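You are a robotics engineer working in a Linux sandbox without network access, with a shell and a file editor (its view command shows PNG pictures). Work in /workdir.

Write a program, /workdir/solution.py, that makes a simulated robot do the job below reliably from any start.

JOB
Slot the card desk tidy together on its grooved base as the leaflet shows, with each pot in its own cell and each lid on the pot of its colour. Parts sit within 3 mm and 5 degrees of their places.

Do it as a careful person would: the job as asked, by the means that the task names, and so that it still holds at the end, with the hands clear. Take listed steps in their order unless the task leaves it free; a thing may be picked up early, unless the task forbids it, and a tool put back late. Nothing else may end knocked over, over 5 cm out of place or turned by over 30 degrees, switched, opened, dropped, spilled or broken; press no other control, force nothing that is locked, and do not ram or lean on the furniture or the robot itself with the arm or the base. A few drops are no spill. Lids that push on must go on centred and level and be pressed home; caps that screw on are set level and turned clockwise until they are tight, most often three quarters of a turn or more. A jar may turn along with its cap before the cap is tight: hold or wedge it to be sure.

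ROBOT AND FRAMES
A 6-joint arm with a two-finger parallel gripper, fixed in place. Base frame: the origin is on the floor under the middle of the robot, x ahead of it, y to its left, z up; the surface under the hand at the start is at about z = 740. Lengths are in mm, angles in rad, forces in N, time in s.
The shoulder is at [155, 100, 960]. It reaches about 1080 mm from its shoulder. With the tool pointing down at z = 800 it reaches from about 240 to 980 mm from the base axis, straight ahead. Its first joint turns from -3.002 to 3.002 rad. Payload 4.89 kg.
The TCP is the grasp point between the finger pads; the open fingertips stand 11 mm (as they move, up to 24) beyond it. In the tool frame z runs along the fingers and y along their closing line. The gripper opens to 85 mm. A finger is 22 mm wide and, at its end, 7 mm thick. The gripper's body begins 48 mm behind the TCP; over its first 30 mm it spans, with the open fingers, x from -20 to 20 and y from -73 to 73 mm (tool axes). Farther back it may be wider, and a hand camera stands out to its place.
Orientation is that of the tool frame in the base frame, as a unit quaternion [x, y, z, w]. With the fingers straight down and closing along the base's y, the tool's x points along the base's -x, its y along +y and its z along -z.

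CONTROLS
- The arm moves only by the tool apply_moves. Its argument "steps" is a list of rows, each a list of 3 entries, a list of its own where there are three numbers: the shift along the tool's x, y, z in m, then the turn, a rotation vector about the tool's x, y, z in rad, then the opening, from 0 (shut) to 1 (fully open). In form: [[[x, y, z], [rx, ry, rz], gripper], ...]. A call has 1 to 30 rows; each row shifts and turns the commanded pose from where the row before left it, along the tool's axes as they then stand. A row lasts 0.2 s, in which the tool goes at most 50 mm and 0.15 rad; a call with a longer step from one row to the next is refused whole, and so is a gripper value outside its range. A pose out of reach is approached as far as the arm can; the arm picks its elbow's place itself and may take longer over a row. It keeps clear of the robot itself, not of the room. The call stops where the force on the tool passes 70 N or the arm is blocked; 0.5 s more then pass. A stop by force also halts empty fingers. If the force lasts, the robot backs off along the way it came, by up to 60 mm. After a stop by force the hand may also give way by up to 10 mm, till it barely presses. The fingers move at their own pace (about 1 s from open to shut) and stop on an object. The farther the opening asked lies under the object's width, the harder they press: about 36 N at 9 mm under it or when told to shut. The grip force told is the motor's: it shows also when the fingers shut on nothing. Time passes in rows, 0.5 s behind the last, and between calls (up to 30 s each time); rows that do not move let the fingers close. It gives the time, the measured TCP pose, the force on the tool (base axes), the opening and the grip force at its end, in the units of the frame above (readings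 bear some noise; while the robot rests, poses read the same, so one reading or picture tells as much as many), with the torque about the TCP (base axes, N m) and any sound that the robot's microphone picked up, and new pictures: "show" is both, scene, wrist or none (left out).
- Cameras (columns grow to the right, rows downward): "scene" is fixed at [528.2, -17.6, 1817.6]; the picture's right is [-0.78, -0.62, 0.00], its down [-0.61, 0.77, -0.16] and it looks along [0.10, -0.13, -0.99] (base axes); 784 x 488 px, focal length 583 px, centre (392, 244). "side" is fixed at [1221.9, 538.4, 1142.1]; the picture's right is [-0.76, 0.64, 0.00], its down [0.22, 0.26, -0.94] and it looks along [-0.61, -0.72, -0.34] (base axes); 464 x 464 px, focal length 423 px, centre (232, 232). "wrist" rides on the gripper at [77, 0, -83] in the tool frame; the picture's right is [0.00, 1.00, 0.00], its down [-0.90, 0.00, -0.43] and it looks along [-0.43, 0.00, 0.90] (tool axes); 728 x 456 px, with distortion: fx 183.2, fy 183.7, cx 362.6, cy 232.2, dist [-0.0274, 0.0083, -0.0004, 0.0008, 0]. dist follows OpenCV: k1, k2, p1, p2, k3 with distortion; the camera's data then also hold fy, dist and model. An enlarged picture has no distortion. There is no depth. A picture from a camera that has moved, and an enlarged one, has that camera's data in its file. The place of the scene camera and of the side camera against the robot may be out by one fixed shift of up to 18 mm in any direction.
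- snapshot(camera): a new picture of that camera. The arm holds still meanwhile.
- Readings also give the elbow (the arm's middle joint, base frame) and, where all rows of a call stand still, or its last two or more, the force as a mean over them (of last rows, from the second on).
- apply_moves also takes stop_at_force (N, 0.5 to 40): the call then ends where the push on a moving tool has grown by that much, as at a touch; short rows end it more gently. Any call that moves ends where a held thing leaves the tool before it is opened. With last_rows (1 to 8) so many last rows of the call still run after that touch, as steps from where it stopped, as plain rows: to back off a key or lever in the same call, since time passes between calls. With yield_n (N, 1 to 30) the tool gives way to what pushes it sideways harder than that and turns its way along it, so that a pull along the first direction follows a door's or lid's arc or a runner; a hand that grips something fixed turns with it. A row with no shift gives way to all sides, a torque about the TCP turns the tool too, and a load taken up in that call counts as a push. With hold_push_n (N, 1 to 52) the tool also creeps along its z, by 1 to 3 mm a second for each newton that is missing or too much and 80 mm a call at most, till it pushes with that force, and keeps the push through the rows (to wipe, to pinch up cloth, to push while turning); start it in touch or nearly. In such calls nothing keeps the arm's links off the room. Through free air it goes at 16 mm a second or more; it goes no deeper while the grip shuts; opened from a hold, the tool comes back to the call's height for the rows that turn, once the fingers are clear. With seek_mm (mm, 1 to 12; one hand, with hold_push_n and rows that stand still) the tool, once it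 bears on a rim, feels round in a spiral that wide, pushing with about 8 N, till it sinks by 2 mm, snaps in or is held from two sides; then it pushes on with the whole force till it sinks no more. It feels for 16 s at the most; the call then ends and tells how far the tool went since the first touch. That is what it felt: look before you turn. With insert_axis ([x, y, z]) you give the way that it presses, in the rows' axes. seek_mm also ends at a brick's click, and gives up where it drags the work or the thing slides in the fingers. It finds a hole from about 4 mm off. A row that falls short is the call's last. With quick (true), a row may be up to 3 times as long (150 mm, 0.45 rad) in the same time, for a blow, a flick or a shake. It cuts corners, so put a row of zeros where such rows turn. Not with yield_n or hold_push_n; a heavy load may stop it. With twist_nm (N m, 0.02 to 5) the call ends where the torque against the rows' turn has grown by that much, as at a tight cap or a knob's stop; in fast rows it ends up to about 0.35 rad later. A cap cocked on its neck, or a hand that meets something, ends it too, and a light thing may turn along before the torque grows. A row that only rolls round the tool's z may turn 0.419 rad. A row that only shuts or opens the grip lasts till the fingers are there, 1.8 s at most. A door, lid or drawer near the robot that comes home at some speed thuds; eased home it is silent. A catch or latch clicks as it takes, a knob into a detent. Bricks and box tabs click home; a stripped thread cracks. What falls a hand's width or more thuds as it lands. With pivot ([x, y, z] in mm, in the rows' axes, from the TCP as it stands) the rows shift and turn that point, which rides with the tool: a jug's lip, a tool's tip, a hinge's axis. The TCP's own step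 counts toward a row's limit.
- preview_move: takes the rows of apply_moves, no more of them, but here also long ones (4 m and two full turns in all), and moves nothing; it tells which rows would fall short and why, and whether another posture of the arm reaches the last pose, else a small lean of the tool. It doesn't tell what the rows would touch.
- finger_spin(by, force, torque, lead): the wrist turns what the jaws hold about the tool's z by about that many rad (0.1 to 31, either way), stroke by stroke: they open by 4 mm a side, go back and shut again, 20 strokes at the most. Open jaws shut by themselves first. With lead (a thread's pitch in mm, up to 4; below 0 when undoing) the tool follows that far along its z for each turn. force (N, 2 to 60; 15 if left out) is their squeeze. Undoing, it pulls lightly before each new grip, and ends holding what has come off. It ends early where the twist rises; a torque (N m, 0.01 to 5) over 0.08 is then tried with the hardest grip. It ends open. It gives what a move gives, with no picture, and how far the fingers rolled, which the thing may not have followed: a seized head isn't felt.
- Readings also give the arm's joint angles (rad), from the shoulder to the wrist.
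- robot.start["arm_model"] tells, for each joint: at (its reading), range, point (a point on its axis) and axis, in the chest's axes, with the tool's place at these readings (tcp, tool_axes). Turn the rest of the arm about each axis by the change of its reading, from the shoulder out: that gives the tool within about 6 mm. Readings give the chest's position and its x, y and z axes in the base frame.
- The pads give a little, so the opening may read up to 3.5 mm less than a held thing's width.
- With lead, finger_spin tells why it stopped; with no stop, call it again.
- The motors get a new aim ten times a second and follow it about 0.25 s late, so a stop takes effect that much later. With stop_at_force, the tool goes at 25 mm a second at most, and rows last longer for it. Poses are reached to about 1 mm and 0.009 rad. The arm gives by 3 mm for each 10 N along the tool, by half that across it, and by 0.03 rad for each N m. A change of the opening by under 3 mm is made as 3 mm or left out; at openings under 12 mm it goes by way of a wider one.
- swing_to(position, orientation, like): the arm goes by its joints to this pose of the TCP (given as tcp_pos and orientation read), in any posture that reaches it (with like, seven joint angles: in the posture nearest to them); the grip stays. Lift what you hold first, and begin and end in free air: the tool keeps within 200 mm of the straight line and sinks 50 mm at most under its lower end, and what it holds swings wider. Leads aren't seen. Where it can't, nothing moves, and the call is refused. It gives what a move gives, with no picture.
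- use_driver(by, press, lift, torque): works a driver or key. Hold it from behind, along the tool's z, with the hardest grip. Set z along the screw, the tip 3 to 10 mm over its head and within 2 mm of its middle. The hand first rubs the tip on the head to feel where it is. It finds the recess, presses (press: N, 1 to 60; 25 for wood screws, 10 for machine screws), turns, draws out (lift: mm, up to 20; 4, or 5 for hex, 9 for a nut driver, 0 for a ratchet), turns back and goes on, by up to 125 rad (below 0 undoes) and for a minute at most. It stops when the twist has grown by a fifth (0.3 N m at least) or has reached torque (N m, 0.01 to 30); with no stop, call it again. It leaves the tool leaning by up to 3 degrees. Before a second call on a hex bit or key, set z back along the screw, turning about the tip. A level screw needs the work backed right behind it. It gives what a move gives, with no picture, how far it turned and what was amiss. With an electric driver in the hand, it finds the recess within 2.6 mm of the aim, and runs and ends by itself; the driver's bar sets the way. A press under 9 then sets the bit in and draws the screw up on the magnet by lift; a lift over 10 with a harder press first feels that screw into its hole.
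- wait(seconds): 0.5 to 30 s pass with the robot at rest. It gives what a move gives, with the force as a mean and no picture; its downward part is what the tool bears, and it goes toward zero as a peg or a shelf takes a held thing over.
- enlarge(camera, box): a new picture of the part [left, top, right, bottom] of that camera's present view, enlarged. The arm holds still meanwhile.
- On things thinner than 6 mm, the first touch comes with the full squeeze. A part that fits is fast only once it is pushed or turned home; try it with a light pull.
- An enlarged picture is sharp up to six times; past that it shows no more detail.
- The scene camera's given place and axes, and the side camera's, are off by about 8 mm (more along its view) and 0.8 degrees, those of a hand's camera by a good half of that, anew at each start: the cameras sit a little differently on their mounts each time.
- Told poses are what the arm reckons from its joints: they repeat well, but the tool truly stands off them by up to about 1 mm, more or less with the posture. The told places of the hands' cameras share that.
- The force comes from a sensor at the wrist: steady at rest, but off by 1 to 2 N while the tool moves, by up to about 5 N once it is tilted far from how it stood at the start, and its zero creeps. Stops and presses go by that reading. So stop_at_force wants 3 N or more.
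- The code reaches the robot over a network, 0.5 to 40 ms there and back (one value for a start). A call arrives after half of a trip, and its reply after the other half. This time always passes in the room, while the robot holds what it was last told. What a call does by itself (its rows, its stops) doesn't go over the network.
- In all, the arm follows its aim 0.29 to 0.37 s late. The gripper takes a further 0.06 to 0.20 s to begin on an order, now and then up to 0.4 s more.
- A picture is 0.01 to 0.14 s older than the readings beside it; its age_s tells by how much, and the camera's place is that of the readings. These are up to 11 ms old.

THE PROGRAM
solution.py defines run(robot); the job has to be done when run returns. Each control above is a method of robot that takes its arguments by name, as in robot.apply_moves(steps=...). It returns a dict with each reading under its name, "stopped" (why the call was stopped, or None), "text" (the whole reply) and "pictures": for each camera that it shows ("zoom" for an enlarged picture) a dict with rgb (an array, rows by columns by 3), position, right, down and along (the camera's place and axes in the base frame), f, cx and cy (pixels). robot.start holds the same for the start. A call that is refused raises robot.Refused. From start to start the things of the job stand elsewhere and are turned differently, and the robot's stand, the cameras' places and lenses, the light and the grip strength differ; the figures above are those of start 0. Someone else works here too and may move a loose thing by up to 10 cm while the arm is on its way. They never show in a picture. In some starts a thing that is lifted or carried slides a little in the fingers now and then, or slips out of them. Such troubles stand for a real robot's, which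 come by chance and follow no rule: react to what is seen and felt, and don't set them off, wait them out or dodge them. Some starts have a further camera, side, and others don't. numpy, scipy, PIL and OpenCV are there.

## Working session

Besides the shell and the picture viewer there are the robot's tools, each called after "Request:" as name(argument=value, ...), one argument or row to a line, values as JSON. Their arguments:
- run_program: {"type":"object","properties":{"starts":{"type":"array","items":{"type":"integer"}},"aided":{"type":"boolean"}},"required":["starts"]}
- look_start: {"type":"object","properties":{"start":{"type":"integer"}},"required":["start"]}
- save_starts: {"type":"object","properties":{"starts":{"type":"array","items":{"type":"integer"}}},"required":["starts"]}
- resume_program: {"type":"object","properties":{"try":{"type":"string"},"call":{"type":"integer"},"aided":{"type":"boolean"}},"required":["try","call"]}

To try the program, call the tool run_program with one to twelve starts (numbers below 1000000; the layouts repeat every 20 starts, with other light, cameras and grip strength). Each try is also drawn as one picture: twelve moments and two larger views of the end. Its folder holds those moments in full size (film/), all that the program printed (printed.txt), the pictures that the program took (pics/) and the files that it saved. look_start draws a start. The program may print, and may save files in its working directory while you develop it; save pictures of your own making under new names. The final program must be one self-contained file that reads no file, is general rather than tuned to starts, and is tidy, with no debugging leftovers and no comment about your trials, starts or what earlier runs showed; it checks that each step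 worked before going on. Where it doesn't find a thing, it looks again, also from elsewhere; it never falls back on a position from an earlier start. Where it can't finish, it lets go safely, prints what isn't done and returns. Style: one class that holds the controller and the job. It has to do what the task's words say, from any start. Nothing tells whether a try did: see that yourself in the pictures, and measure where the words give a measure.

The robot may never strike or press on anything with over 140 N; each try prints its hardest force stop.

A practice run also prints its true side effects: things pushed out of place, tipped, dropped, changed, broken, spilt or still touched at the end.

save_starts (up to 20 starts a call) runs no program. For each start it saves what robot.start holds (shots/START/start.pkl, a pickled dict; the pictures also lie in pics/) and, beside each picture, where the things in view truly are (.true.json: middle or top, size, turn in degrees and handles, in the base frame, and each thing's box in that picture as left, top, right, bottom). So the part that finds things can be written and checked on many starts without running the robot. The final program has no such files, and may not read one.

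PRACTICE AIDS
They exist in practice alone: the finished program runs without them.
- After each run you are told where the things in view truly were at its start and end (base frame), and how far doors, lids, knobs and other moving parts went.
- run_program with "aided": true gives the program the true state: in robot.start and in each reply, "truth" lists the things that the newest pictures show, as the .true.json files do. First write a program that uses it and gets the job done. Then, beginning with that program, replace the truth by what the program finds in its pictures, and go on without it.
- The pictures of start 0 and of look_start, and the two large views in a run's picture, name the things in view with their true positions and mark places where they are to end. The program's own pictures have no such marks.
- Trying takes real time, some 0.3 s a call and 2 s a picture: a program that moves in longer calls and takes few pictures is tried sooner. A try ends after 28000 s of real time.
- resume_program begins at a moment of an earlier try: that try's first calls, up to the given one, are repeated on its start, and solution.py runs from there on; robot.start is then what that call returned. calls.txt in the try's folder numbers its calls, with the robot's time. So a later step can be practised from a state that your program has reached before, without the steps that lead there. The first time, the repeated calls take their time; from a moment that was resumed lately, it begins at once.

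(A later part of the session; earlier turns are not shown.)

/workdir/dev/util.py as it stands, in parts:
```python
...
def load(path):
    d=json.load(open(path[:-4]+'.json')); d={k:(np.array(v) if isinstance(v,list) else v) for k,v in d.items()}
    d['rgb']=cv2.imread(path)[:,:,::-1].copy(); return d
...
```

```bash
cd /workdir; cat dev/probe.py; cat dev/util.py; cat dev/t_cal.py; cat dev/mont.py; ls runs shots/0 shots/0/pics
```

```text
import pickle
np.set_printoptions(precision=2,suppress=True,linewidth=160)
CAM=pose((77,0,-83),np.array([[0,1,0],[-.9023,0,-.431],[-.431,0,.9023]]).T)
def downp(p,yaw,pitch=0.0):
    c,s=np.cos(yaw),np.sin(yaw)
    return pose(p,np.array([[c,s,0],[s,-c,0],[0,0,-1.0]]))@pose(turn=(0,pitch,0))
def D(x): return x*[1,1,1,57.3,57.3,57.3]
class A:
    def __init__(s,robot):
        s.robot=robot; s.g=robot.start['finger_gap']/85; s.g=min(s.g,1); s.take(robot.start); s.aim=s.T.copy(); s.mount=pose((-1.6,-2.05,-11.3),np.radians([.15,.05,-.22]))
    def take(s,r):
        s.r=r; s.T=pose(r['tcp_pos'],Rotation.from_quat(r['orientation']).as_matrix()); return r
    def go(s,T,step=45,g=None,tag='',still=0,**k):
        if g is not None: s.g=g
        s.aim=s.T.copy();R=s.aim[:3,:3];rv=Rotation.from_matrix(R.T@T[:3,:3]).as_rotvec(); d=T[:3,3]-s.aim[:3,3]
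        n=max(1,int(np.ceil(max(np.linalg.norm(d)/step,np.linalg.norm(rv)/.14))))
        rows=[]
        for i in range(n):
            rows.append([(R.T@d/n/1000).tolist(),(rv/n).tolist(),s.g]); R=R@Rotation.from_rotvec(rv/n).as_matrix()
        rows+=[[[0,0,0],[0,0,0],s.g]]*still
        for i in range(0,len(rows),30):
            r=s.take(s.robot.apply_moves(steps=rows[i:i+30],**k))
            if r['stopped']:break
        s.aim=s.T.copy()
        print(tag,'at',s.T[:3,3],'err',s.T[:3,3]-T[:3,3],np.degrees(Rotation.from_matrix(s.T[:3,:3]@T[:3,:3].T).as_rotvec()),(r['stopped'] or '')[:30],'F',r['force'],r['ft_torque'],'gap',r['finger_gap'],r['grip_force'],'t',r['clock'])
        return r
    def grip(s,g): return s.go(s.aim,g=g,tag='grip')
    def zoom(s,X,half):
        q=apply(inverse(s.T@CAM@s.mount),X); u=362.6+183.2*q[0]/q[2]; v=232.2+183.2*q[1]/q[2]
        h=max(half*183/q[2],61)
        r=s.robot.enlarge(camera='wrist',box=[int(max(0,u-h)),int(max(0,v-h*.626)),int(min(728,u+h)),int(min(456,v+h*.626))])
        return make_view(r['pictures']['zoom'],s.mount)
    def ext(s,X,half,cam='side'):
        p=s.robot.start['pictures'][cam];q=np.array(X)-p['position'];z=q@p['along'];u=p['cx']+p['f']*(q@p['right'])/z;w=p['cy']+p['f']*(q@p['down'])/z;k=half*p['f']/z
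        H,W=p['rgb'].shape[:2]
        s.robot.enlarge(camera=cam,box=np.clip([u-k,w-k*H/W,u+k,w+k*H/W],0,[W,H,W,H]).astype(int).tolist())
    def settle(s,want,local,axis,tol=0.2):
        # bring tool-fixed point `local` to `want` across `axis`
        for i in range(8):
            e=(want-apply(s.T,local))@axis
            if abs(e)<tol: break
            s.go(shifted(s.aim,axis*e),tag=f' settle {e:.2f}',still=1)
import numpy as np, cv2, json
from scipy.spatial.transform import Rotation as Rot
np.set_printoptions(precision=2,suppress=True,linewidth=170)
def load(path):
    d=json.load(open(path[:-4]+'.json')); d={k:(np.array(v) if isinstance(v,list) else v) for k,v in d.items()}
    d['rgb']=cv2.imread(path)[:,:,::-1].copy(); return d
def ray(p,u,v):
    return p['right']*(u-p['cx'])/p['f']+p['down']*(v-p['cy'])/p['f']+p['along']
def hit(p,u,v,o,n):
    r=ray(p,u,v); return p['position']+r*((np.array(o)-p['position'])@n)/(r@n)
def rect(p,o,ex,ey,w,h,s):
    xs=np.arange(-w,w,1/s);ys=np.arange(-h,h,1/s);X,Y=np.meshgrid(xs,ys)
    P=np.array(o)+X[...,None]*np.array(ex)+Y[...,None]*np.array(ey)-p['position']
    z=P@p['along'];u=p['cx']+p['f']*(P@p['right'])/z;v=p['cy']+p['f']*(P@p['down'])/z
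    return cv2.remap(p['rgb'],u.astype('f4'),v.astype('f4'),cv2.INTER_CUBIC)
import sys,glob;sys.path.insert(0,'dev')
from util import load
from vision import *
def draw(view,model,T,others=(),im=None,col=(0,255,0)):
    if im is None: im=np.clip(255*(view.image/255)**0.8,0,255).astype('u1').copy()
    ch=visible_edges(view,model,T,others)
    for p in project(view,apply(T,model.points[ch])): cv2.circle(im,(int(p[0]*16),int(p[1]*16)),14,col,-1,cv2.LINE_AA,4)
    return im
if __name__=='__main__':
    fs=sorted(glob.glob('runs/006_start1/pics/*zoom.png'))[5:17]
    M=base_model();B=flat(482,-495,758,np.radians(176))
    mount=pose((0,0,-10))
    views=[make_view(load(f),mount) for f in fs]
    F=[]
    for v in views:
        r=fit([v],M,B,[8,8,8,.02,.02,.02],reaches=(30,20,12,8,4,3,2));F.append(r)
        print(round(r.support,2),r.count,twist(inverse(B)@r.pose)*[1,1,1,57.3,57.3,57.3],np.std(misses(r.matches[0],r.pose)),np.median(np.abs(misses(r.matches[0],r.pose))))
    f0=[v.f for v in views]
    for usef in (1e-6,0.05):
      for ns in (1e-3,0.5):
        def res(x):
            out=[]
            for k,r in enumerate(F):
                m=r.matches[0];m.view.pose=shifted(m.view.told@nudged(mount,x[:6]),x[13+3*k:16+3*k]);m.view.f=f0[k]*(1+x[12])
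                out.append(misses(m,nudged(B,x[6:12])))
            return np.concatenate(out)
        sg=[10,10,10,.02,.02,.02,5,5,5,.01,.01,.03,usef]+[ns]*3*len(F)
        x=solve(res,sg)
        print('cam',twist(nudged(mount,x[:6]))*[1,1,1,57.3,57.3,57.3],'base',x[6:12]*[1,1,1,57.3,57.3,57.3],'f',x[12],'med',np.median(np.abs(res(x))))
        if ns>.1: print(x[13:].reshape(-1,3).T)

    # residual per edge, in mm outward
    for k,r in enumerate(F):
        m=r.matches[0];m.view.pose=m.view.told@mount;m.view.f=f0[k];e=misses(m,r.pose)
        out=[]
        for name,sel,d in [(f'y{y}',np.abs(m.points[:,1]-y)<.01,(0,1,0)) for y in (-69,-61,-52,-48,-2,2,48,52)]+[(f'x{x}',np.abs(m.points[:,0]-x)<.01,(1,0,0)) for x in (-89,89,-30,30)]:
            g=misses(m,r.pose@pose(d))-e
            out.append(np.median(-(e/np.where(abs(g)<1e-6,1,g))[sel]) if sel.any() else np.nan)
        print(np.array(out), round(m.view.f))
    cv2.imwrite('pics/a.png',np.vstack([np.hstack([draw(views[k],M,F[k].pose)[:450] for k in kk]) for kk in ((0,6),(8,11))])[:,:,::-1])
import cv2,numpy as np,sys,glob
# mont.py out cols scale files...
out,cols,sc=sys.argv[1],int(sys.argv[2]),float(sys.argv[3])
fs=sys.argv[4:]
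ims=[cv2.imread(f) for f in fs]
H=max(i.shape[0] for i in ims);W=max(i.shape[1] for i in ims)
def pad(i,f):
    o=np.zeros((H,W,3),np.uint8);o[:i.shape[0],:i.shape[1]]=i
    o=cv2.resize(o,None,fx=sc,fy=sc,interpolation=cv2.INTER_AREA if sc<1 else cv2.INTER_CUBIC)
    cv2.putText(o,f.split('/')[-1][:-4],(3,12),0,0.4,(0,255,255),1);return o
ims=[pad(i,f) for i,f in zip(ims,fs)]
while len(ims)%cols: ims.append(ims[0]*0)
cv2.imwrite(out,np.vstack([np.hstack(ims[k:k+cols]) for k in range(0,len(ims),cols)]))
runs:
002_start1
003_start1
004_start1
005_start1
006_start1
007_start1
008_start1

shots/0:
pics
start.pkl

shots/0/pics:
000_scene.json
000_scene.png
000_scene.true.json
000_side.json
000_side.png
000_side.true.json
000_wrist.json
000_wrist.png
000_wrist.true.json
```

View /workdir/start0/pics/000_scene.png

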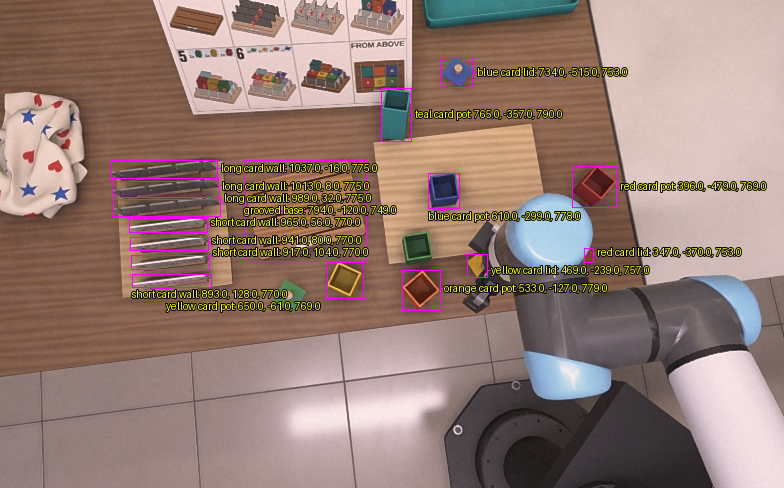

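```bash
cd /workdir; cat solution.py | sed -n '/^def run/,$p'; cat shots/0/pics/000_scene.true.json | head -c 3500; echo; cat shots/0/pics/000_scene.json; python3 -c "
import pickle;d=pickle.load(open('shots/0/start.pkl','rb'))
for k,v in d.items():
    if k!='pictures': print(k,':',v)
for k,v in d['pictures'].items(): print(k,{a:(b if a!='rgb' else b.shape) for a,b in v.items()})
"
```

```text
def run(robot):
    a=A(robot);pi=np.pi
    B=flat(482.4,-495.45,757.7,np.radians(176-.24))
    L=wall_model(176,52,(-75,-25,25,75),True);BM=base_model();S=wall_model(126,42,(-50,0,50),False)
    def rel(goal,H): print('   in goal',D(twist(inverse(goal)@a.T@H)))
    for k in range(3):
        W=flat(722.2,-527.4-34*k,749,0)
        G=downp(apply(W,(-50,0,52+5)),pi)
        a.go(shifted(G,(0,0,130)),g=.25);a.go(shifted(G,(0,0,30)));a.go(G,step=10);a.go(G)
        a.grip(0)
        H=inverse(a.T)@W
        H=pose((0,-H[1,3],0))@H
        a.go(shifted(a.T,(0,0,20)),step=10,tag='lift');a.go(shifted(G,(0,0,120)))
        goal=B@pose((0,50-50*k,0),(0,0,pi))
        tilt=np.radians(3)
        def at(x,z,t): return goal@pose((x,0,z))@pose(turn=(0,-t,0))@pose((88,0,0))@inverse(H)
        G=at(-86.5,4,tilt)
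        a.go(shifted(G,(0,0,100)));a.go(G,step=25,still=2);a.go(G,still=1)
        v=a.zoom(apply(goal,(-60,0,10)),90)
        r=fit([v],BM,B,[2,2,.3,.002,.002,.01],placed(a.T@H,L.boxes));print('base',r.support,r.count,D(twist(inverse(B)@r.pose)))
        goal=r.pose@pose((0,50-50*k,0),(0,0,pi))
        r=fit([v],L,a.T@H,[1,.5,.2,.002,.002,.002]);print('inhand',r.support,r.count,D(twist(inverse(a.T@H)@r.pose)));H=inverse(a.T)@r.pose
        a.settle(apply(goal,(-88,0,0)),apply(H,(-88,0,0)),goal[:3,1]);rel(goal,H)
        r=a.go(shifted(a.aim,(0,0,-9)),step=2,stop_at_force=4,tag='down');rel(goal,H)
        a.go(shifted(a.aim,goal[:3,0]*-4),step=1,stop_at_force=3,tag='butt');rel(goal,H)
        c=(inverse(goal)@a.T@H@[-88,0,0,1])
        a.go(a.T@H@pose((-88,0,0))@pose(turn=(0,tilt,0))@pose((88,0,0))@inverse(H),tag='level',still=1);rel(goal,H)
        r=a.go(shifted(a.aim,(0,0,-9)),step=2,stop_at_force=5,tag='home');rel(goal,H)
        a.grip(0.2);a.go(shifted(a.aim,(0,0,40)),step=10);a.go(shifted(a.aim,(0,0,80)))
    v=a.zoom(apply(B,(0,0,20)),130)
    for j in range(3):
        T=B@pose((0,50-50*j,-10));r=fit([v],L,T,[1.5,.5,1,.06,.01,.006],placed(B,BM.boxes));print('placed',j,round(r.support,2),D(twist(inverse(T)@r.pose)))
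    for k in range(4):
        W=flat(722.2,-391.4-34*k,749,0)
        G=downp(apply(W,(-25,0,42+7)),pi)
        a.go(shifted(G,(0,0,130)),g=.25);a.go(shifted(G,(0,0,30)));a.go(G,step=10);a.go(G)
        a.grip(0)
        H=inverse(a.T)@W
        H=pose((0,-H[1,3],0))@H
        a.go(shifted(a.T,(0,0,20)),step=10,tag='lift');a.go(shifted(G,(0,0,140)))
        goal=B@pose((75-50*k,0,0),(0,0,pi/2))
        G=goal@pose((0,0,46))@inverse(H)
        a.go(shifted(G,(0,0,90)));a.go(G,step=25,still=2);a.go(G,still=1)
        if k in (0,2): v=a.zoom(apply(goal,(-30,0,40)),90)
        rel(goal,H)
        r=a.go(shifted(a.aim,(0,0,-50)),step=4,stop_at_force=6,tag='down');rel(goal,H)
        a.grip(0.2);a.go(shifted(a.aim,(0,0,40)),step=10);a.go(shifted(a.aim,(0,0,80)))
    a.zoom(apply(B,(0,0,40)),130)
    a.ext(apply(B,(0,0,20)),130)
    # yellow pot, pinched by a wall
    P=flat(534,-354.3,740,np.radians(28+180));PM=pot_model(58)
    G=P@downp((0,-21,58+12),0)
    a.go(shifted(G,(0,0,130)),g=.25);a.go(shifted(G,(0,0,30)));a.go(G,step=10);a.go(G)
    a.grip(0);H=inverse(a.T)@P
    a.go(shifted(a.T,(0,0,20)),step=10,tag='lift');a.go(shifted(G,(0,0,150)))
    goal=B@pose((0,-25,0))
    G=goal@pose((0,0,46))@inverse(H)
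    a.go(shifted(G,(0,0,90)));a.go(G,step=25,still=2);a.go(G,still=1)
    v=a.zoom(apply(goal,(0,0,60)),70)
    r=fit([v],PM,a.T@H,[2,1,2,.02,.05,.02]);print('inhand',r.support,r.count,D(twist(inverse(a.T@H)@r.pose)));H=inverse(a.T)@r.pose
    a.go(goal@pose((0,0,46))@inverse(H),still=1);rel(goal,H)
    r=a.go(shifted(a.aim,(0,0,-50)),step=4,stop_at_force=5,tag='down');rel(goal,H)
    a.grip(0.15);a.go(shifted(a.aim,(0,0,40)),step=10);a.go(shifted(a.aim,(0,0,100)))
    a.zoom(apply(goal,(0,0,50)),90)
    # yellow lid
    P=flat(202,-300,740,np.radians(122))
    G=P@downp((0,0,26+10),0)
    a.go(shifted(G,(0,0,170)),g=.4);a.go(shifted(G,(0,0,40)));a.zoom(apply(P,(0,0,12)),40);a.go(G,step=10);a.go(G)
    a.grip(0);H=inverse(a.T)@P
    a.go(shifted(a.T,(0,0,20)),step=10,tag='lift');a.go(shifted(G,(0,0,200)))
    a.zoom(apply(a.T@H,(0,0,12)),40)
    s=robot.start['pictures']['side'];X=np.array([800,-200,1130.])
    a.go(downp(X,pi*1.15));a.ext(a.T[:3,3]-[0,0,25],45)
    a.go(downp(X,pi*1.15,0.9));a.ext(apply(a.T,(0,0,25)),45)
    a.go(downp(X,pi*1.15,-0.9));a.ext(apply(a.T,(0,0,25)),45)
    goal=B@pose((0,-25,58),(0,0,-pi/2))
    G=goal@pose((0,0,3))@inverse(H)
    a.go(shifted(G,(0,0,100)));a.go(G,step=25,still=2);a.go(G,still=1)
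    v=a.zoom(apply(goal,(0,0,0)),50)
    r=a.go(shifted(a.aim,(0,0,-14)),step=2,stop_at_force=6,tag='down');rel(goal,H)
    a.grip(0.3);a.go(shifted(a.aim,(0,0,40)),step=10);a.go(shifted(a.aim,(0,0,60)))
    a.zoom(apply(goal,(0,0,0)),50)
    # is the base loose?
    G=B@downp((-120,0,12),pi/2)
    a.go(shifted(G,(0,0,160)),g=0.1);a.go(G,step=25)
    a.go(shifted(a.T,B[:3,0]*20),step=2,stop_at_force=8,tag='push')
    a.go(shifted(a.T,B[:3,0]*-6));a.go(shifted(a.T,(0,0,150)))
{"time_s": 0.0, "things": [{"name": "grooved base", "centre": [794.0, -120.0, 749.0], "size": [200.0, 146.0, 18.0], "yaw": -128.0, "tilt": 0, "foot_top_z": [740.0, 758.0], "box": [244, 160, 366, 261]}, {"name": "long card wall", "centre": [989.0, 32.0, 775.0], "size": [176.0, 3.0, 52.0], "yaw": -135.0, "tilt": 0, "foot_top_z": [749.0, 801.0], "box": [113, 197, 220, 216]}, {"name": "long card wall", "centre": [1013.0, 8.0, 775.0], "size": [176.0, 3.0, 52.0], "yaw": -135.0, "tilt": 0, "foot_top_z": [749.0, 801.0], "box": [112, 178, 218, 199]}, {"name": "long card wall", "centre": [1037.0, -16.0, 775.0], "size": [176.0, 3.0, 52.0], "yaw": -135.0, "tilt": 0, "foot_top_z": [749.0, 801.0], "box": [111, 160, 217, 181]}, {"name": "short card wall", "centre": [893.0, 128.0, 770.0], "size": [126.0, 3.0, 42.0], "yaw": -135.0, "tilt": 0, "foot_top_z": [749.0, 791.0], "box": [132, 274, 211, 287]}, {"name": "short card wall", "centre": [917.0, 104.0, 770.0], "size": [126.0, 3.0, 42.0], "yaw": -135.0, "tilt": 0, "foot_top_z": [749.0, 791.0], "box": [131, 255, 209, 269]}, {"name": "short card wall", "centre": [941.0, 80.0, 770.0], "size": [126.0, 3.0, 42.0], "yaw": -135.0, "tilt": 0, "foot_top_z": [749.0, 791.0], "box": [130, 237, 208, 250]}, {"name": "short card wall", "centre": [965.0, 56.0, 770.0], "size": [126.0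, 3.0, 42.0], "yaw": -135.0, "tilt": 0, "foot_top_z": [749.0, 791.0], "box": [129, 218, 207, 232]}, {"name": "teal card pot", "centre": [765.0, -357.0, 790.0], "size": [45.0, 45.0, 92.0], "yaw": -61.0, "tilt": 13, "foot_top_z": [740.0, 840.0], "box": [381, 88, 411, 141]}, {"name": "orange card pot", "centre": [533.0, -127.0, 779.0], "size": [45.0, 45.0, 78.0], "yaw": -12.0, "tilt": 0, "foot_top_z": [740.0, 818.0], "box": [402, 270, 440, 310]}, {"name": "blue card pot", "centre": [610.0, -299.0, 778.0], "size": [45.0, 45.0, 58.0], "yaw": -134.0, "tilt": 0, "foot_top_z": [749.0, 807.0], "box": [428, 173, 459, 208]}, {"name": "blue card lid", "centre": [734.0, -515.0, 753.0], "size": [45.0, 45.0, 26.0], "yaw": 92.0, "tilt": 0, "foot_top_z": [740.0, 766.0], "box": [441, 57, 473, 87]}, {"name": "red card pot", "centre": [396.0, -479.0, 769.0], "size": [45.0, 45.0, 58.0], "yaw": -3.0, "tilt": 0, "foot_top_z": [740.0, 798.0], "box": [572, 166, 616, 207]}, {"name": "red card lid", "centre": [347.0, -370.0, 753.0], "size": [45.0, 45.0, 26.0], "yaw": 134.0, "tilt": 0, "foot_top_z": [740.0, 766.0], "box": [584, 248, 593, 262]}, {"name": "yellow card pot", "centre": [650.0, -61.0, 769.0], "size": [45.0, 45.0, 58.0], "yaw": -167.0, "tilt": 0, "foot_top_z": [740.0, 798.0], "box": [327, 262, 363, 298]}, {"name": "yellow card lid", "centre": [469.0, -239.0, 757.0], "size": [45.0, 45.0, 26.0], "yaw": -17.0, "tilt": 16, "foot_top_z": [739.0, 776.0], "box": [467, 254, 487, 277]}]}
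{"position": [528.2, -17.6, 1817.6], "right": [-0.7835, -0.6214, 0.0], "down": [-0.6134, 0.7733, -0.1605], "along": [0.0997, -0.1257, -0.987], "f": 583.3, "cx": 392.0, "cy": 244.0, "age_s": 0.025}stopped : None
text : clock: 0.0
tcp_pos: [464.1, -198.0, 987.5]
orientation: [0.0, 1.0, -0.001, 0.0]
force: [0.0, 0.0, 0.0]
ft_torque: [0.0, 0.0, 0.0]
finger_gap: 85.2
grip_force: 0.0
joint angles: [-0.757, -0.073, 0.0, 2.049, 1.977, 1.571, -0.757]
elbow: [41.9, 26.0, 1384.0]
chest position: [-0.1, -0.1, 960.0]
chest axes: [[1.0, -0.0002, 0.0], [0.0002, 1.0, 0.0], [0.0, 0.0, 1.0]]
clock : 0.0
tcp_pos : [464.1, -198.0, 987.5]
orientation : [0.0, 1.0, -0.001, 0.0]
force : [0.0, 0.0, 0.0]
ft_torque : [0.0, 0.0, 0.0]
finger_gap : 85.2
grip_force : 0.0
joint angles : [-0.757, -0.073, 0.0, 2.049, 1.977, 1.571, -0.757]
elbow : [41.9, 26.0, 1384.0]
chest position : [-0.1, -0.1, 960.0]
chest axes : [[1.0, -0.0002, 0.0], [0.0002, 1.0, 0.0], [0.0, 0.0, 1.0]]
arm_model : {'at': [-0.75712, -0.07295, 0.0, 2.04867, 1.97693, 1.57167, -0.7566], 'range': [[-2.96706, 2.96706], [-1.65806, 1.95477], [0.0, 0.0], [0.03491, 2.86234], [-1.15192, 4.76475], [-2.96706, 2.96706], [-3.05433, 3.05433]], 'point': [[60.0, 0.0, 0.0], [154.8, 100.3, 0.0], [154.8, 100.3, 0.0], [42.3, 26.4, 423.9], [304.2, -221.1, 269.5], [391.4, -128.8, 269.5], [464.1, -197.6, 169.6]], 'axis': [[0.0, 0.0, 1.0], [0.6868, 0.7269, 0.0], [0.0, 0.0, 0.0], [0.6868, 0.7269, 0.0], [-0.6868, -0.7269, 0.0], [-0.7269, 0.6868, -0.0013], [0.0003, -0.0015, -1.0]], 'slides': [False, False, False, False, False, False, False], 'tcp': [464.2, -197.8, 27.6], 'tool_axes': [[-1.0, 0.0004, -0.0003], [0.0004, 1.0, -0.0015], [0.0003, -0.0015, -1.0]]}
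scene {'position': array([ 528.2,  -17.6, 1817.6]), 'right': array([-0.7835, -0.6214,  0.    ]), 'down': array([-0.6134,  0.7733, -0.1605]), 'along': array([ 0.0997, -0.1257, -0.987 ]), 'f': 583.3, 'cx': 392.0, 'cy': 244.0, 'age_s': 0.025, 'rgb': (488, 784, 3)}
wrist {'position': array([ 386.8, -197.8, 1070.3]), 'right': array([ 6.0e-04,  1.0e+00, -1.1e-03]), 'down': array([ 9.023e-01, -1.000e-04,  4.309e-01]), 'along': array([ 0.4309, -0.0013, -0.9024]), 'f': 183.2, 'cx': 362.6, 'cy': 232.2, 'fy': 183.7, 'dist': array([-0.0274,  0.0083, -0.0004,  0.0008,  0.    ]), 'model': 'radial', 'age_s': 0.033, 'rgb': (456, 728, 3)}
side {'position': array([1221.9,  538.4, 1142.1]), 'right': array([-0.7647,  0.6444,  0.    ]), 'down': array([ 0.2204,  0.2616, -0.9397]), 'along': array([-0.6055, -0.7186, -0.3421]), 'f': 422.7, 'cx': 232.0, 'cy': 232.0, 'age_s': 0.039, 'rgb': (464, 464, 3)}
```

```bash
cd /workdir; python3 dev/mont.py pics/a.png 3 0.8 shots/{1,2,3,4,5,6,7,8,9}/pics/000_scene.png; cat runs/008_start1/printed.txt | cut -c1-230 | head -150
```

```text
 at [ 672.3 -527.1  936.5] err [0.1 0.3 0.5] [0.23 0.11 0.  ]  F [0.1, 0.0, -0.1] [0.02, 0.02, -0.01] gap 21.1 0.1 t 2.3
 at [ 671.9 -527.8  835.7] err [-0.3 -0.4 -0.3] [-0.46 -0.11  0.  ]  F [0.2, 0.3, 0.2] [-0.05, 0.04, 0.01] gap 21.1 0.1 t 3.5
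 at [ 672.6 -526.9  805.8] err [ 0.4  0.5 -0.2] [0.11 0.23 0.  ]  F [-0.3, 0.0, 0.0] [0.01, -0.03, 0.02] gap 21.1 0.2 t 4.7
 at [ 672.  -527.8  805.9] err [-0.2 -0.4 -0.1] [-0.   -0.34  0.11]  F [-0.4, 0.1, -0.1] [-0.01, -0.03, -0.01] gap 21.1 0.1 t 5.6
grip at [ 672.  -527.8  805.9] err [0. 0. 0.] [ 0.   -0.   -0.11]  F [-0.4, 0.2, 0.1] [-0.02, -0.03, -0.02] gap 2.8 27.3 t 7.0
lift at [ 672.3 -527.7  826.5] err [0.3 0.1 0.6] [-0.    0.    0.11]  F [-0.2, 0.0, -0.4] [0.01, -0.02, -0.01] gap 2.8 27.7 t 8.0
 at [ 672.1 -527.4  925.6] err [-0.1  0.  -0.4] [0.11 0.11 0.11]  F [-0.3, 0.2, -0.4] [-0.03, -0.03, -0.01] gap 2.8 28.0 t 9.2
 at [ 427.  -540.   920.6] err [-0.12  1.49  0.1 ] [ 0.13 -0.1  -0.23]  F [0.0, -0.1, -0.4] [0.04, 0.01, 0.0] gap 2.8 28.0 t 11.2
 at [ 427.6 -541.7  820.4] err [ 0.48 -0.21 -0.1 ] [-0.21  0.14 -0.12]  F [-0.3, 0.1, -0.1] [0.0, -0.01, 0.01] gap 2.8 28.2 t 13.3
 at [ 427.6 -541.6  820.5] err [ 0.48 -0.11 -0.  ] [-0.21  0.14 -0.12]  F [-0.4, 0.3, 0.0] [-0.04, -0.02, 0.01] gap 2.8 27.8 t 14.3
base 0.7679558011049724 139 [-0.02  0.17 -0.11  0.02  0.01  0.05]
inhand 0.6886792452830188 73 [-0.36 -0.35 -0.03  0.05 -0.02  0.01]
 settle 0.35 at [ 427.6 -541.7  820.5] err [-0.03 -0.45  0.  ] [0. 0. 0.]  F [-0.3, 0.1, 0.1] [-0.01, -0.01, 0.0] gap 2.8 27.8 t 15.4
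 settle 0.45 at [ 426.6 -541.4  820.6] err [-1.03 -0.15  0.1 ] [0. 0. 0.]  F [-0.5, 0.0, -0.1] [0.0, -0.05, 0.0] gap 2.8 28.2 t 16.4
 settle 0.22 at [ 426.7 -541.4  820.5] err [ 0.08 -0.22 -0.1 ] [0. 0. 0.]  F [-0.3, 0.0, 0.1] [0.01, -0.02, 0.0] gap 2.8 27.8 t 17.4
 settle 0.22 at [ 426.7 -541.4  820.5] err [-0.02 -0.22  0.  ] [0. 0. 0.]  F [-0.2, 0.0, 0.2] [0.0, 0.0, 0.0] gap 2.8 27.7 t 18.5
 settle 0.22 at [ 427.1 -540.4  820.2] err [ 0.38  0.78 -0.3 ] [0. 0. 0.]  F [-0.3, 0.2, 0.1] [-0.01, -0.02, 0.0] gap 2.8 28.0 t 19.5
 settle -0.81 at [ 426.6 -541.5  820.3] err [-0.44 -0.29  0.1 ] [0. 0. 0.]  F [-0.3, 0.0, -0.6] [0.0, -0.02, 0.0] gap 2.8 27.8 t 20.5
 settle 0.32 at [ 426.7 -541.5  820.4] err [ 0.08 -0.32  0.1 ] [0. 0. 0.]  F [-0.2, 0.1, -0.6] [-0.01, -0.02, -0.01] gap 2.8 27.6 t 21.6
 settle 0.32 at [ 427.1 -540.5  820.3] err [ 0.38  0.69 -0.1 ] [0. 0. 0.]  F [-0.5, 0.1, -0.3] [-0.01, -0.06, 0.0] gap 2.8 28.1 t 22.6
   in goal [ 0.76  0.48  8.33 -0.15 -2.89 -0.16]
down at [ 427.  -541.   815.6] err [-0.1 -0.5  4.3] [0. 0. 0.] stopped in row 5: the force on F [-0.4, 0.0, -0.2] [-0.01, -0.04, -0.01] gap 2.8 27.7 t 24.3
   in goal [ 0.69 -0.03  3.63 -0.15 -2.89 -0.16]
butt at [ 424.5 -540.7  815.4] err [ 1.49  0.01 -0.2 ] [ 0.11 -0.23 -0.11] stopped in row 4: the force on F [-0.3, 0.3, -0.6] [0.02, 0.0, -0.01] gap 2.8 27.9 t 25.9
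   in goal [-1.61  0.11  3.64 -0.02 -3.11 -0.27]
level at [ 427.7 -540.5  814.7] err [0.17 0.44 1.21] [-0.11  0.1   0.46]  F [-0.1, 0.0, 0.7] [0.01, -0.07, 0.01] gap 2.8 27.9 t 26.9
   in goal [-1.43  0.83  0.17 -0.14 -0.02  0.19]
home at [ 427.5 -540.7  813.8] err [-0.2 -0.2  8.1] [ 0.    0.11 -0.11] stopped in row 3: the force on F [0.0, -0.6, -0.1] [-0.02, -0.04, -0.09] gap 3.1 28.3 t 28.0
   in goal [-1.73  0.51 -0.83 -0.14  0.09  0.07]
grip at [ 427.5 -540.8  813.9] err [ 0.  -0.1  0.1] [ 0.45 -0.13  0.  ]  F [-0.5, 0.2, -0.3] [-0.02, -0.06, -0.01] gap 16.7 0.1 t 29.3
 at [ 427.9 -541.   854.7] err [ 0.4 -0.2  0.8] [0. 0. 0.]  F [0.1, -0.1, -0.5] [0.02, 0.04, -0.01] gap 16.7 0.0 t 30.7
 at [ 427.1 -540.3  934.1] err [-0.8  0.7 -0.6] [0. 0. 0.]  F [-0.2, 0.3, -0.3] [-0.03, -0.04, -0.01] gap 16.7 0.1 t 31.7
 at [ 672.6 -562.4  936.4] err [ 0.4 -1.   0.4] [-0.23 -0.11  0.11]  F [0.2, -0.2, -0.1] [0.02, 0.04, 0.0] gap 20.8 0.0 t 34.4
 at [ 671.8 -561.5  836.5] err [-0.4 -0.1  0.5] [-0.11  0.    0.11]  F [-0.5, 0.6, 0.4] [-0.06, -0.06, 0.01] gap 20.8 0.1 t 36.5
 at [ 672.6 -560.4  805.4] err [ 0.4  1.  -0.6] [ 0.    0.11 -0.34]  F [-0.2, -0.1, -0.1] [0.03, -0.01, 0.01] gap 20.8 0.0 t 37.9
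 at [ 671.9 -561.3  806.4] err [-0.3  0.1  0.4] [0.   0.11 0.11]  F [-0.1, 0.3, -0.1] [-0.02, -0.02, 0.0] gap 20.8 0.1 t 38.8
grip at [ 671.9 -561.3  806.4] err [0. 0. 0.] [0. 0. 0.]  F [0.0, 0.2, 0.3] [-0.02, 0.01, -0.01] gap 2.8 27.9 t 40.0
lift at [ 672.2 -561.3  825.8] err [ 0.3  0.  -0.6] [0. 0. 0.]  F [-0.1, 0.4, -0.6] [-0.05, 0.0, -0.03] gap 2.8 27.4 t 41.0
 at [ 671.7 -562.3  926.4] err [-0.5 -0.9  0.4] [ 0.34 -0.34  0.11]  F [-0.2, 0.2, -0.5] [-0.03, -0.01, 0.0] gap 0.0 14.5 t 42.3
 at [ 668.5 -560.7  925.7] err [237.82 -68.98   4.71] [0.44 2.64 4.25] stopped in row 1: the held thi F [0.2, -0.2, -0.3] [0.04, 0.04, 0.0] gap 0.0 26.5 t 42.9
 at [ 430.7 -491.9  821.1] err [ 0.02 -0.18  0.11] [ 0.    0.25 -0.  ]  F [0.1, 0.0, 0.2] [0.02, 0.03, 0.0] gap 0.0 26.5 t 46.2
 at [ 430.6 -491.9  821.1] err [-0.08 -0.18  0.11] [-0.13 -0.21 -0.01]  F [0.2, 0.1, 0.1] [0.01, 0.03, 0.0] gap 0.0 26.4 t 47.2
base 0.65748031496063 167 [ 0.77 -0.12 -0.32 -0.02 -0.   -0.21]
inhand 0.42452830188679247 45 [-0.22 -0.25 -0.01  0.04 -0.   -0.  ]
 settle 0.97 at [ 430.9 -490.7  820.9] err [ 0.23  0.24 -0.2 ] [0. 0. 0.]  F [-0.1, 0.0, 0.1] [0.02, -0.01, 0.01] gap 0.0 26.5 t 48.3
 settle -0.25 at [ 430.9 -490.7  820.9] err [0.02 0.25 0.  ] [0. 0. 0.]  F [-0.3, 0.0, 0.0] [0.02, -0.03, 0.01] gap 0.0 26.7 t 49.3
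 settle -0.25 at [ 430.9 -490.7  820.9] err [0.02 0.25 0.  ] [0. 0. 0.]  F [-0.1, 0.0, 0.0] [0.01, 0.0, 0.01] gap 0.0 27.0 t 50.3
 settle -0.25 at [ 430.5 -491.6  821. ] err [-0.38 -0.65  0.1 ] [0. 0. 0.]  F [-0.2, 0.0, -0.1] [0.01, -0.02, -0.01] gap 0.0 27.0 t 51.4
 settle 0.67 at [ 431.  -490.8  821. ] err [ 0.45  0.13 -0.  ] [0. 0. 0.]  F [-0.4, 0.1, 0.0] [0.0, -0.05, -0.01] gap 0.0 26.1 t 52.4
   in goal [ 2.38  0.47  9.11 -0.08 -3.23  0.2 ]
down at [ 431.1 -490.8  811.4] err [ 0.1  0.  -0.6] [0. 0. 0.]  F [-0.5, 0.1, 0.2] [-0.01, -0.06, 0.01] gap 0.0 26.7 t 54.0
   in goal [ 2.48  0.48 -0.49 -0.08 -3.23  0.2 ]
butt at [ 426.8 -490.2  811.5] err [-0.31  0.29  0.1 ] [0. 0. 0.]  F [0.0, -0.1, -0.1] [0.02, 0.0, 0.0] gap 0.0 26.6 t 55.7
   in goal [-1.85  0.74 -0.39 -0.08 -3.23  0.2 ]
level at [ 430.  -490.4  809.7] err [0.14 0.03 0.09] [-0.12 -0.13  0.  ]  F [0.1, 0.1, 0.0] [-0.01, 0.03, 0.0] gap 0.0 26.9 t 56.7
   in goal [-1.43  0.67 -4.78 -0.19 -0.36  0.2 ]
home at [ 429.9 -490.5  801. ] err [-0.1 -0.1  0.3] [-0.12 -0.11  0.  ]  F [-0.5, 0.4, 0.0] [-0.06, -0.06, 0.02] gap 0.0 27.0 t 58.3
   in goal [ -1.41   0.45 -13.37  -0.3   -0.48   0.2 ]
grip at [ 430.  -490.6  801. ] err [ 0.1 -0.1  0. ] [ 0.25  0.56 -0.  ]  F [-0.2, -0.2, 0.0] [0.03, -0.02, 0.01] gap 16.7 0.0 t 59.6
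 at [ 430.1 -490.3  840.6] err [ 0.1  0.3 -0.4] [0. 0. 0.]  F [0.0, 0.1, 0.0] [-0.01, 0.0, -0.02] gap 16.7 0.1 t 61.0
 at [ 429.5 -490.9  920.9] err [-0.6 -0.6  0.3] [ 0.22 -0.35 -0.  ]  F [-0.2, 0.3, -0.1] [-0.03, -0.02, -0.01] gap 16.7 0.1 t 62.0
 at [ 672.4 -594.5  935.2] err [ 0.2  0.9 -0.8] [-0.34  0.23  0.  ]  F [0.1, 0.0, -0.7] [-0.01, 0.03, -0.02] gap 20.8 0.1 t 63.9
 at [ 672.2 -595.3  836.5] err [0.  0.1 0.5] [ 0.23 -0.11 -0.11]  F [-0.2, 0.2, 0.1] [-0.03, -0.03, 0.02] gap 20.8 0.0 t 65.1
 at [ 672.2 -595.6  806.4] err [ 0.  -0.2  0.4] [ 0.23 -0.11 -0.11]  F [-0.3, -0.1, -0.1] [0.03, -0.03, 0.03] gap 20.8 0.0 t 66.5
 at [ 672.1 -595.6  806.5] err [-0.1 -0.2  0.5] [-0.34  0.11  0.34]  F [-0.1, -0.1, -0.2] [0.02, -0.01, 0.03] gap 20.8 0.1 t 67.4
grip at [ 672.2 -595.2  805.5] err [ 0.1  0.4 -1. ] [0. 0. 0.]  F [-0.5, 0.0, 0.1] [0.03, -0.05, 0.02] gap 2.8 27.7 t 68.8
lift at [ 672.2 -595.5  825.3] err [ 0.  -0.3 -0.2] [0. 0. 0.]  F [-0.2, 0.2, -0.4] [-0.02, 0.0, -0.02] gap 2.8 27.3 t 69.8
 at [ 672.5 -595.5  926.3] err [ 0.3 -0.1  0.3] [-0.   -0.23 -0.11] stopped in row 3: the held thi F [0.3, 0.1, -0.6] [-0.03, 0.05, 0.01] gap 0.0 26.7 t 71.0
 at [ 434.2 -441.2  920.4] err [-0.53  0.54  0.29] [-0.24 -0.1   0.12]  F [-0.2, 0.1, -0.1] [-0.01, -0.02, -0.01] gap 0.0 26.1 t 73.1
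 at [ 434.9 -441.9  819.7] err [ 0.17 -0.16 -0.41] [0.   0.23 0.23]  F [-0.6, -0.2, 0.3] [0.01, -0.07, 0.01] gap 0.0 26.7 t 75.1
 at [ 435.1 -441.8  820.8] err [ 0.37 -0.06  0.69] [ 0.13  0.23 -0.33]  F [-0.5, -0.1, -0.1] [0.01, -0.05, 0.01] gap 0.0 26.0 t 76.1
base 0.545045045045045 121 [ 0.72  0.04 -0.15 -0.03  0.01 -0.19]
inhand 0.4716981132075472 50 [-0.54 -0.46 -0.02 -0.   -0.01  0.04]
 settle 0.47 at [ 435.1 -441.8  820.8] err [-0.04 -0.47 -0.  ] [0. 0. 0.]  F [-0.4, 0.1, -0.2] [-0.02, -0.05, 0.0] gap 0.0 26.7 t 77.2
 settle 0.47 at [ 435.5 -441.   821. ] err [0.36 0.33 0.2 ] [0. 0. 0.]  F [-0.2, -0.1, -0.2] [0.0, -0.01, -0.01] gap 0.0 27.2 t 78.2
 settle -0.36 at [ 435.5 -441.   821. ] err [0.03 0.36 0.  ] [0. 0. 0.]  F [0.0, 0.1, -0.1] [-0.01, 0.02, 0.0] gap 0.0 26.3 t 79.3
 settle -0.36 at [ 435.1 -442.1  821.1] err [-0.37 -0.74  0.1 ] [0. 0. 0.]  F [-0.5, 0.3, 0.1] [-0.04, -0.06, -0.01] gap 0.0 26.4 t 80.3
 settle 0.77 at [ 435.5 -441.1  821.2] err [0.34 0.23 0.1 ] [0. 0. 0.]  F [-0.2, 0.0, -0.4] [0.0, -0.03, -0.01] gap 0.0 26.4 t 81.3
 settle -0.26 at [ 435.5 -441.1  821.2] err [0.02 0.26 0.  ] [0. 0. 0.]  F [-0.3, 0.2, -0.3] [-0.04, -0.04, 0.0] gap 0.0 26.4 t 82.4
 settle -0.26 at [ 435.5 -441.2  821.2] err [0.02 0.16 0.  ] [0. 0. 0.]  F [-0.3, 0.5, -0.5] [-0.06, -0.05, 0.01] gap 0.0 26.6 t 83.4
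   in goal [ 1.89 -0.01  9.56  0.08 -2.77 -0.11]
down at [ 435.1 -441.8  811.7] err [-0.4 -0.6 -0.5] [0. 0. 0.]  F [-0.6, 0.0, -0.1] [0.02, -0.08, 0.01] gap 0.0 26.2 t 85.0
   in goal [ 1.54 -0.64  0.06  0.08 -2.77 -0.11]
butt at [ 431.  -441.3  812. ] err [-0.11  0.19  0.3 ] [0. 0. 0.]  F [0.1, 0.2, 0.1] [-0.01, 0.02, -0.01] gap 0.0 26.3 t 86.5
   in goal [-2.59 -0.46  0.36  0.08 -2.77 -0.11]
level at [ 433.7 -441.2  809.8] err [-0.29  0.33 -0.25] [ 0.2  -0.37 -0.13]  F [-0.3, 0.1, -0.1] [-0.01, -0.04, 0.0] gap 0.0 26.1 t 87.5
   in goal [-2.46 -0.03 -4.2   0.31 -0.12 -0.23]
home at [ 433.8 -441.5  800.9] err [ 0.1 -0.3  0.1] [-0.   -0.11 -0.  ]  F [-0.5, 0.1, 0.1] [0.0, -0.05, 0.01] gap 0.0 26.9 t 89.2
   in goal [ -2.22  -0.32 -13.     0.32  -0.24  -0.23]
grip at [ 433.8 -441.5  800.9] err [0. 0. 0.] [0. 0. 0.]  F [-0.6, 0.0, 0.1] [0.0, -0.08, 0.01] gap 16.7 0.1 t 90.4
 at [ 433.8 -441.6  840.6] err [ 0.  -0.1 -0.3] [0. 0. 0.]  F [-0.2, 0.2, -0.4] [-0.04, -0.03, -0.02] gap 16.7 0.1 t 91.8
 at [ 433.9 -440.9  920.8] err [0.1 0.7 0.2] [-0.11  0.   -0.  ]  F [-0.2, -0.1, -0.1] [0.02, -0.02, -0.02] gap 16.7 0.1 t 92.8
placed 0 0.88 [ 0.93  0.13 -0.19  0.31  0.12 -0.25]
placed 1 0.14 [ 0.22 -0.   -0.13  0.04 -0.14  0.13]
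placed 2 0.69 [ 1.62  0.23 -0.55  0.25 -0.15 -0.26]
 at [ 697.6 -390.6  927.2] err [ 0.4  0.8 -0.8] [0.   0.   0.23]  F [-0.2, 0.2, -0.6] [-0.04, -0.01, -0.01] gap 20.8 0.1 t 94.9
 at [ 697.1 -392.   828.1] err [-0.1 -0.6  0.1] [ 0.23  0.34 -0.23]  F [0.0, 0.0, -0.1] [-0.01, 0.02, 0.01] gap 20.8 0.0 t 96.2
 at [ 696.5 -391.7  797.4] err [-0.7 -0.3 -0.6] [-0.   -0.23  0.34]  F [0.0, 0.2, 0.0] [-0.03, -0.01, 0.0] gap 20.8 0.1 t 97.6
 at [ 697.9 -391.1  798.5] err [0.7 0.3 0.5] [-0.   -0.23 -0.23]  F [-0.4, 0.1, 0.0] [-0.02, -0.04, 0.01] gap 20.8 0.0 t 98.4
grip at [ 697.9 -391.   798.4] err [ 0.   0.1 -0.1] [-0.46  0.23 -0.  ]  F [-0.3, 0.0, 0.2] [-0.01, -0.03, 0.01] gap 2.8 27.0 t 99.9
lift at [ 697.8 -390.9  818.3] err [-0.1  0.1 -0.1] [0. 0. 0.]  F [-0.2, 0.0, -0.4] [0.01, 0.0, -0.02] gap 2.8 27.7 t 100.9
 at [ 696.8 -391.7  938.3] err [-0.4 -0.3  0.3] [-0.   -0.11 -0.23]  F [0.0, 0.0, -0.5] [0.0, 0.01, -0.02] gap 2.8 27.6 t 102.1
 at [ 409.6 -467.8  943.1] err [-0.29 -2.09  0.  ] [0.32 0.18 0.42]  F [0.1, -0.3, -0.2] [0.06, 0.05, 0.0] gap 2.8 28.0 t 105.2
 at [ 410.7 -466.   853.1] err [ 0.81 -0.29  0.  ] [ 0.06 -0.22  0.01]  F [-0.4, 0.2, 0.1] [-0.02, -0.05, 0.02] gap 2.8 28.2 t 107.0
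 at [ 409.8 -465.7  853. ] err [-0.09  0.01 -0.1 ] [-0.42  0.13  0.01]  F [-0.3, 0.0, 0.0] [0.0, -0.04, 0.01] gap 2.8 27.9 t 108.0
   in goal [ 0.37 -0.17 46.08 -0.09 -0.43  0.01]
down at [ 409.4 -465.5  807.6] err [-0.4  0.2  4.6] [ 0.16 -0.17 -0.  ] stopped in row 13: the force o F [-0.3, 0.4, 0.8] [-0.01, -0.03, -0.02] gap 2.8 27.7 t 111.5
   in goal [ 0.05 -0.45  0.61  0.06 -0.26  0.01]
grip at [ 409.4 -465.4  807.6] err [0.  0.1 0. ] [0. 0. 0.]  F [0.1, 0.2, 0.5] [-0.03, 0.02, 0.0] gap 16.7 0.1 t 112.5
 at [ 409.3 -465.5  847.4] err [-0.1 -0.1 -0.2] [0. 0. 0.]  F [0.0, 0.0, -0.5] [0.0, 0.0, -0.02] gap 16.7 0.0 t 113.9
 at [ 410.2 -465.7  927.8] err [ 0.9 -0.2  0.4] [-0.16  0.01  0.  ]  F [0.0, 0.2, -0.4] [-0.03, 0.02, -0.01] gap 16.7 0.0 t 115.0
 at [ 697.2 -425.8  926.4] err [ 0.  -0.4 -1.6] [0.23 0.23 0.11]  F [-0.4, 0.2, -0.4] [-0.03, -0.07, 0.0] gap 20.8 0.0 t 118.0
 at [ 697.3 -426.3  827.4] err [ 0.1 -0.9 -0.6] [ 0.23  0.11 -0.11]  F [-0.3, 0.2, -0.1] [-0.03, -0.02, 0.01] gap 20.8 0.1 t 119.2
 at [ 696.6 -425.1  798.7] err [-0.6  0.3  0.7] [-0.34 -0.11 -0.11]  F [0.1, 0.0, 0.2] [0.0, 0.03, 0.01] gap 20.8 0.0 t 120.5
 at [ 697.5 -425.9  797.9] err [ 0.3 -0.5 -0.1] [ 0.34  0.11 -0.11]  F [0.0, -0.1, -0.2] [0.01, 0.01, 0.01] gap 20.8 0.0 t 121.3
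grip at [ 697.4 -425.9  798. ] err [-0.1  0.   0.1] [0. 0. 0.]  F [-0.1, 0.3, -0.2] [-0.03, -0.01, 0.0] gap 2.8 27.6 t 122.7
lift at [ 697.3 -425.8  818. ] err [-0.1  0.1  0. ] [0.   0.11 0.  ]  F [-0.2, 0.2, -0.3] [-0.02, -0.02, -0.01] gap 2.8 27.6 t 123.8
 at [ 697.  -424.6  938.6] err [-0.2  0.8  0.6] [-0.23 -0.11 -0.11]  F [-0.2, 0.3, -0.2] [-0.04, 0.01, -0.01] gap 2.8 27.6 t 125.2
 at [ 458.9 -469.6  942.1] err [-0.16 -0.75 -0.6 ] [-0.01  0.27  0.22]  F [-0.3, 0.2, -0.2] [-0.02, -0.02, 0.0] gap 2.8 27.6 t 128.2
 at [ 459.5 -468.5  852.8] err [0.44 0.35 0.1 ] [-0.19 -0.21  0.06]  F [-1.9, 0.2, 1.0] [-0.07, 0.06, -0.11] gap 3.1 27.8 t 130.1
 at [ 459.4 -468.6  853. ] err [0.34 0.25 0.3 ] [ 0.13 -0.22 -0.1 ]  F [-1.0, -0.1, 0.2] [0.03, -0.03, -0.03] gap 2.8 27.8 t 131.1
   in goal [-0.4   0.46 46.24  0.21  0.15 -0.1 ]
down at [ 459.4 -469.5  839.6] err [ 0.  -0.9 36.6] [-0.33 -0.15 -0.33] stopped in row 6: the force on F [-1.2, 0.0, -0.2] [0.01, -0.07, -0.03] gap 2.8 28.0 t 132.8
   in goal [ 0.77  0.53 32.97  0.39 -0.17 -0.43]
grip at [ 459.4 -469.2  839.9] err [0.  0.3 0.3] [0. 0. 0.]  F [-0.2, -0.2, -0.1] [0.03, -0.01, 0.0] gap 16.7 0.2 t 133.9
 at [ 459.5 -469.1  879.7] err [ 0.1  0.1 -0.2] [0.66 0.3  0.57]  F [-0.3, 0.6, -0.3] [-0.08, -0.02, -0.01] gap 16.7 0.0 t 135.3
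 at [ 459.4 -469.1  959.9] err [-0.1  0.   0.2] [-0.08 -0.08 -0.  ]  F [-0.3, 0.0, -0.3] [0.0, -0.04, -0.02] gap 16.7 0.0 t 136.3
 at [ 697.2 -459.1  928.3] err [0.  0.3 0.3] [-0.11 -0.11  0.  ]  F [-0.2, -0.1, -0.1] [0.0, -0.01, -0.01] gap 20.8 0.0 t 139.4
 at [ 697.3 -460.   827.9] err [ 0.1 -0.6 -0.1] [ 0.11 -0.11 -0.23]  F [0.0, -0.1, 0.0] [0.02, 0.01, 0.0] gap 20.8 0.1 t 140.6
 at [ 697.4 -459.4  797.2] err [ 0.2  0.  -0.8] [ 0.11 -0.11 -0.23]  F [-0.1, -0.1, 0.4] [0.02, 0.0, 0.01] gap 20.8 0.1 t 141.8
 at [ 697.3 -459.6  798.8] err [ 0.1 -0.2  0.8] [-0.46  0.11  0.34]  F [-0.5, -0.1, -0.1] [0.0, -0.05, 0.01] gap 20.8 0.1 t 142.7
grip at [ 697.4 -459.7  799.1] err [ 0.1 -0.1  0.3] [ 0.23  0.34 -0.  ]  F [0.3, 0.2, 0.6] [-0.03, 0.01, 0.01] gap 2.8 27.9 t 143.9
lift at [ 697.1 -459.5  818.3] err [-0.3  0.2 -0.8] [-0.    0.11 -0.  ]  F [0.1, 0.4, -0.5] [-0.06, 0.02, -0.01] gap 2.8 27.6 t 144.9
 at [ 696.1 -459.3  938.8] err [-1.1  0.1  0.8] [-0.11 -0.23 -0.23]  F [-0.7, -0.1, -0.4] [0.01, -0.1, -0.01] gap 2.8 27.7 t 146.2
 at [ 509.5 -473.2  943.5] err [ 0.28 -0.63 -0.3 ] [0.27 0.18 0.01]  F [0.5, 0.2, 0.0] [-0.02, 0.08, 0.01] gap 2.8 27.2 t 149.3
 at [ 509.8 -472.8  854. ] err [ 0.58 -0.23  0.2 ] [-0.23 -0.12  0.01]  F [-0.5, 0.0, 0.2] [0.0, -0.05, 0.01] gap 2.8 27.9 t 151.1
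 at [ 509.2 -472.5  853.6] err [-0.02  0.07 -0.2 ] [ 0.17 -0.22  0.01]  F [-0.2, 0.3, 0.3] [-0.02, -0.01, 0.02] gap 2.8 27.9 t 152.2
   in goal [-0.23  0.16 45.72  0.2   0.19  0.01]
down at [ 508.7 -471.7  812. ] err [-0.5  0.8  8.4] [-0.25 -0.23 -0.  ] stopped in row 13: the force o F [-0.1, -0.1, -0.3] [0.05, 0.05, -0.02] gap 2.8 27.6 t 155.5
   in goal [-0.79 -0.18  4.22  0.46 -0.04  0.01]
grip at [ 508.9 -472.   812.2] err [ 0.2 -0.3  0.2] [ 0.1   0.56 -0.08]  F [-0.2, -0.1, -0.4] [0.02, -0.02, 0.0] gap 16.7 0.0 t 156.5
 at [ 508.8 -471.7  852.2] err [-0.1  0.3  0. ] [0. 0. 0.]  F [-0.1, 0.3, -0.5] [-0.05, 0.0, -0.01] gap 16.7 0.0 t 157.9
 at [ 508.4 -472.4  932.7] err [-0.4 -0.7  0.5] [0. 0. 0.]  F [-0.4, 0.3, -0.5] [-0.03, -0.06, -0.02] gap 16.7 0.0 t 159.0
 at [ 697.3 -491.9  927.9] err [ 0.1  1.5 -0.1] [ 0.11 -0.11  0.34]  F [-0.1, 0.3, 0.3] [-0.05, -0.01, -0.02] gap 20.8 0.1 t 162.0
 at [ 697.1 -494.4  827.7] err [-0.1 -1.  -0.3] [ 0.11 -0.11 -0.11]  F [-0.5, 0.0, 0.3] [0.0, -0.05, 0.01] gap 20.8 0.1 t 163.4
 at [ 697.4 -493.6  798.4] err [ 0.2 -0.2  0.4] [ 0.11 -0.11 -0.34]  F [0.1, 0.4, 0.0] [-0.07, 0.02, 0.01] gap 20.8 0.0 t 164.7
 at [ 697.4 -493.5  798.5] err [ 0.2 -0.1  0.5] [-0.34  0.11  0.23]  F [-0.1, 0.3, -0.1] [-0.04, 0.01, 0.0] gap 20.8 0.0 t 165.5
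grip at [ 697.3 -493.7  797.7] err [-0.1 -0.2 -0.8] [0. 0. 0.]  F [-0.2, 0.0, 0.0] [-0.01, -0.02, 0.0] gap 2.8 28.1 t 166.9
lift at [ 697.4 -493.6  817.6] err [ 0.1  0.1 -0.1] [0. 0. 0.]  F [0.0, -0.2, -0.4] [0.03, 0.01, -0.01] gap 2.8 27.6 t 168.0
 at [ 697.2 -493.3  938.7] err [0.  0.1 0.7] [ 0.11 -0.11  0.23]  F [-0.1, -0.1, -0.6] [0.01, 0.0, -0.01] gap 2.8 27.5 t 169.2
```

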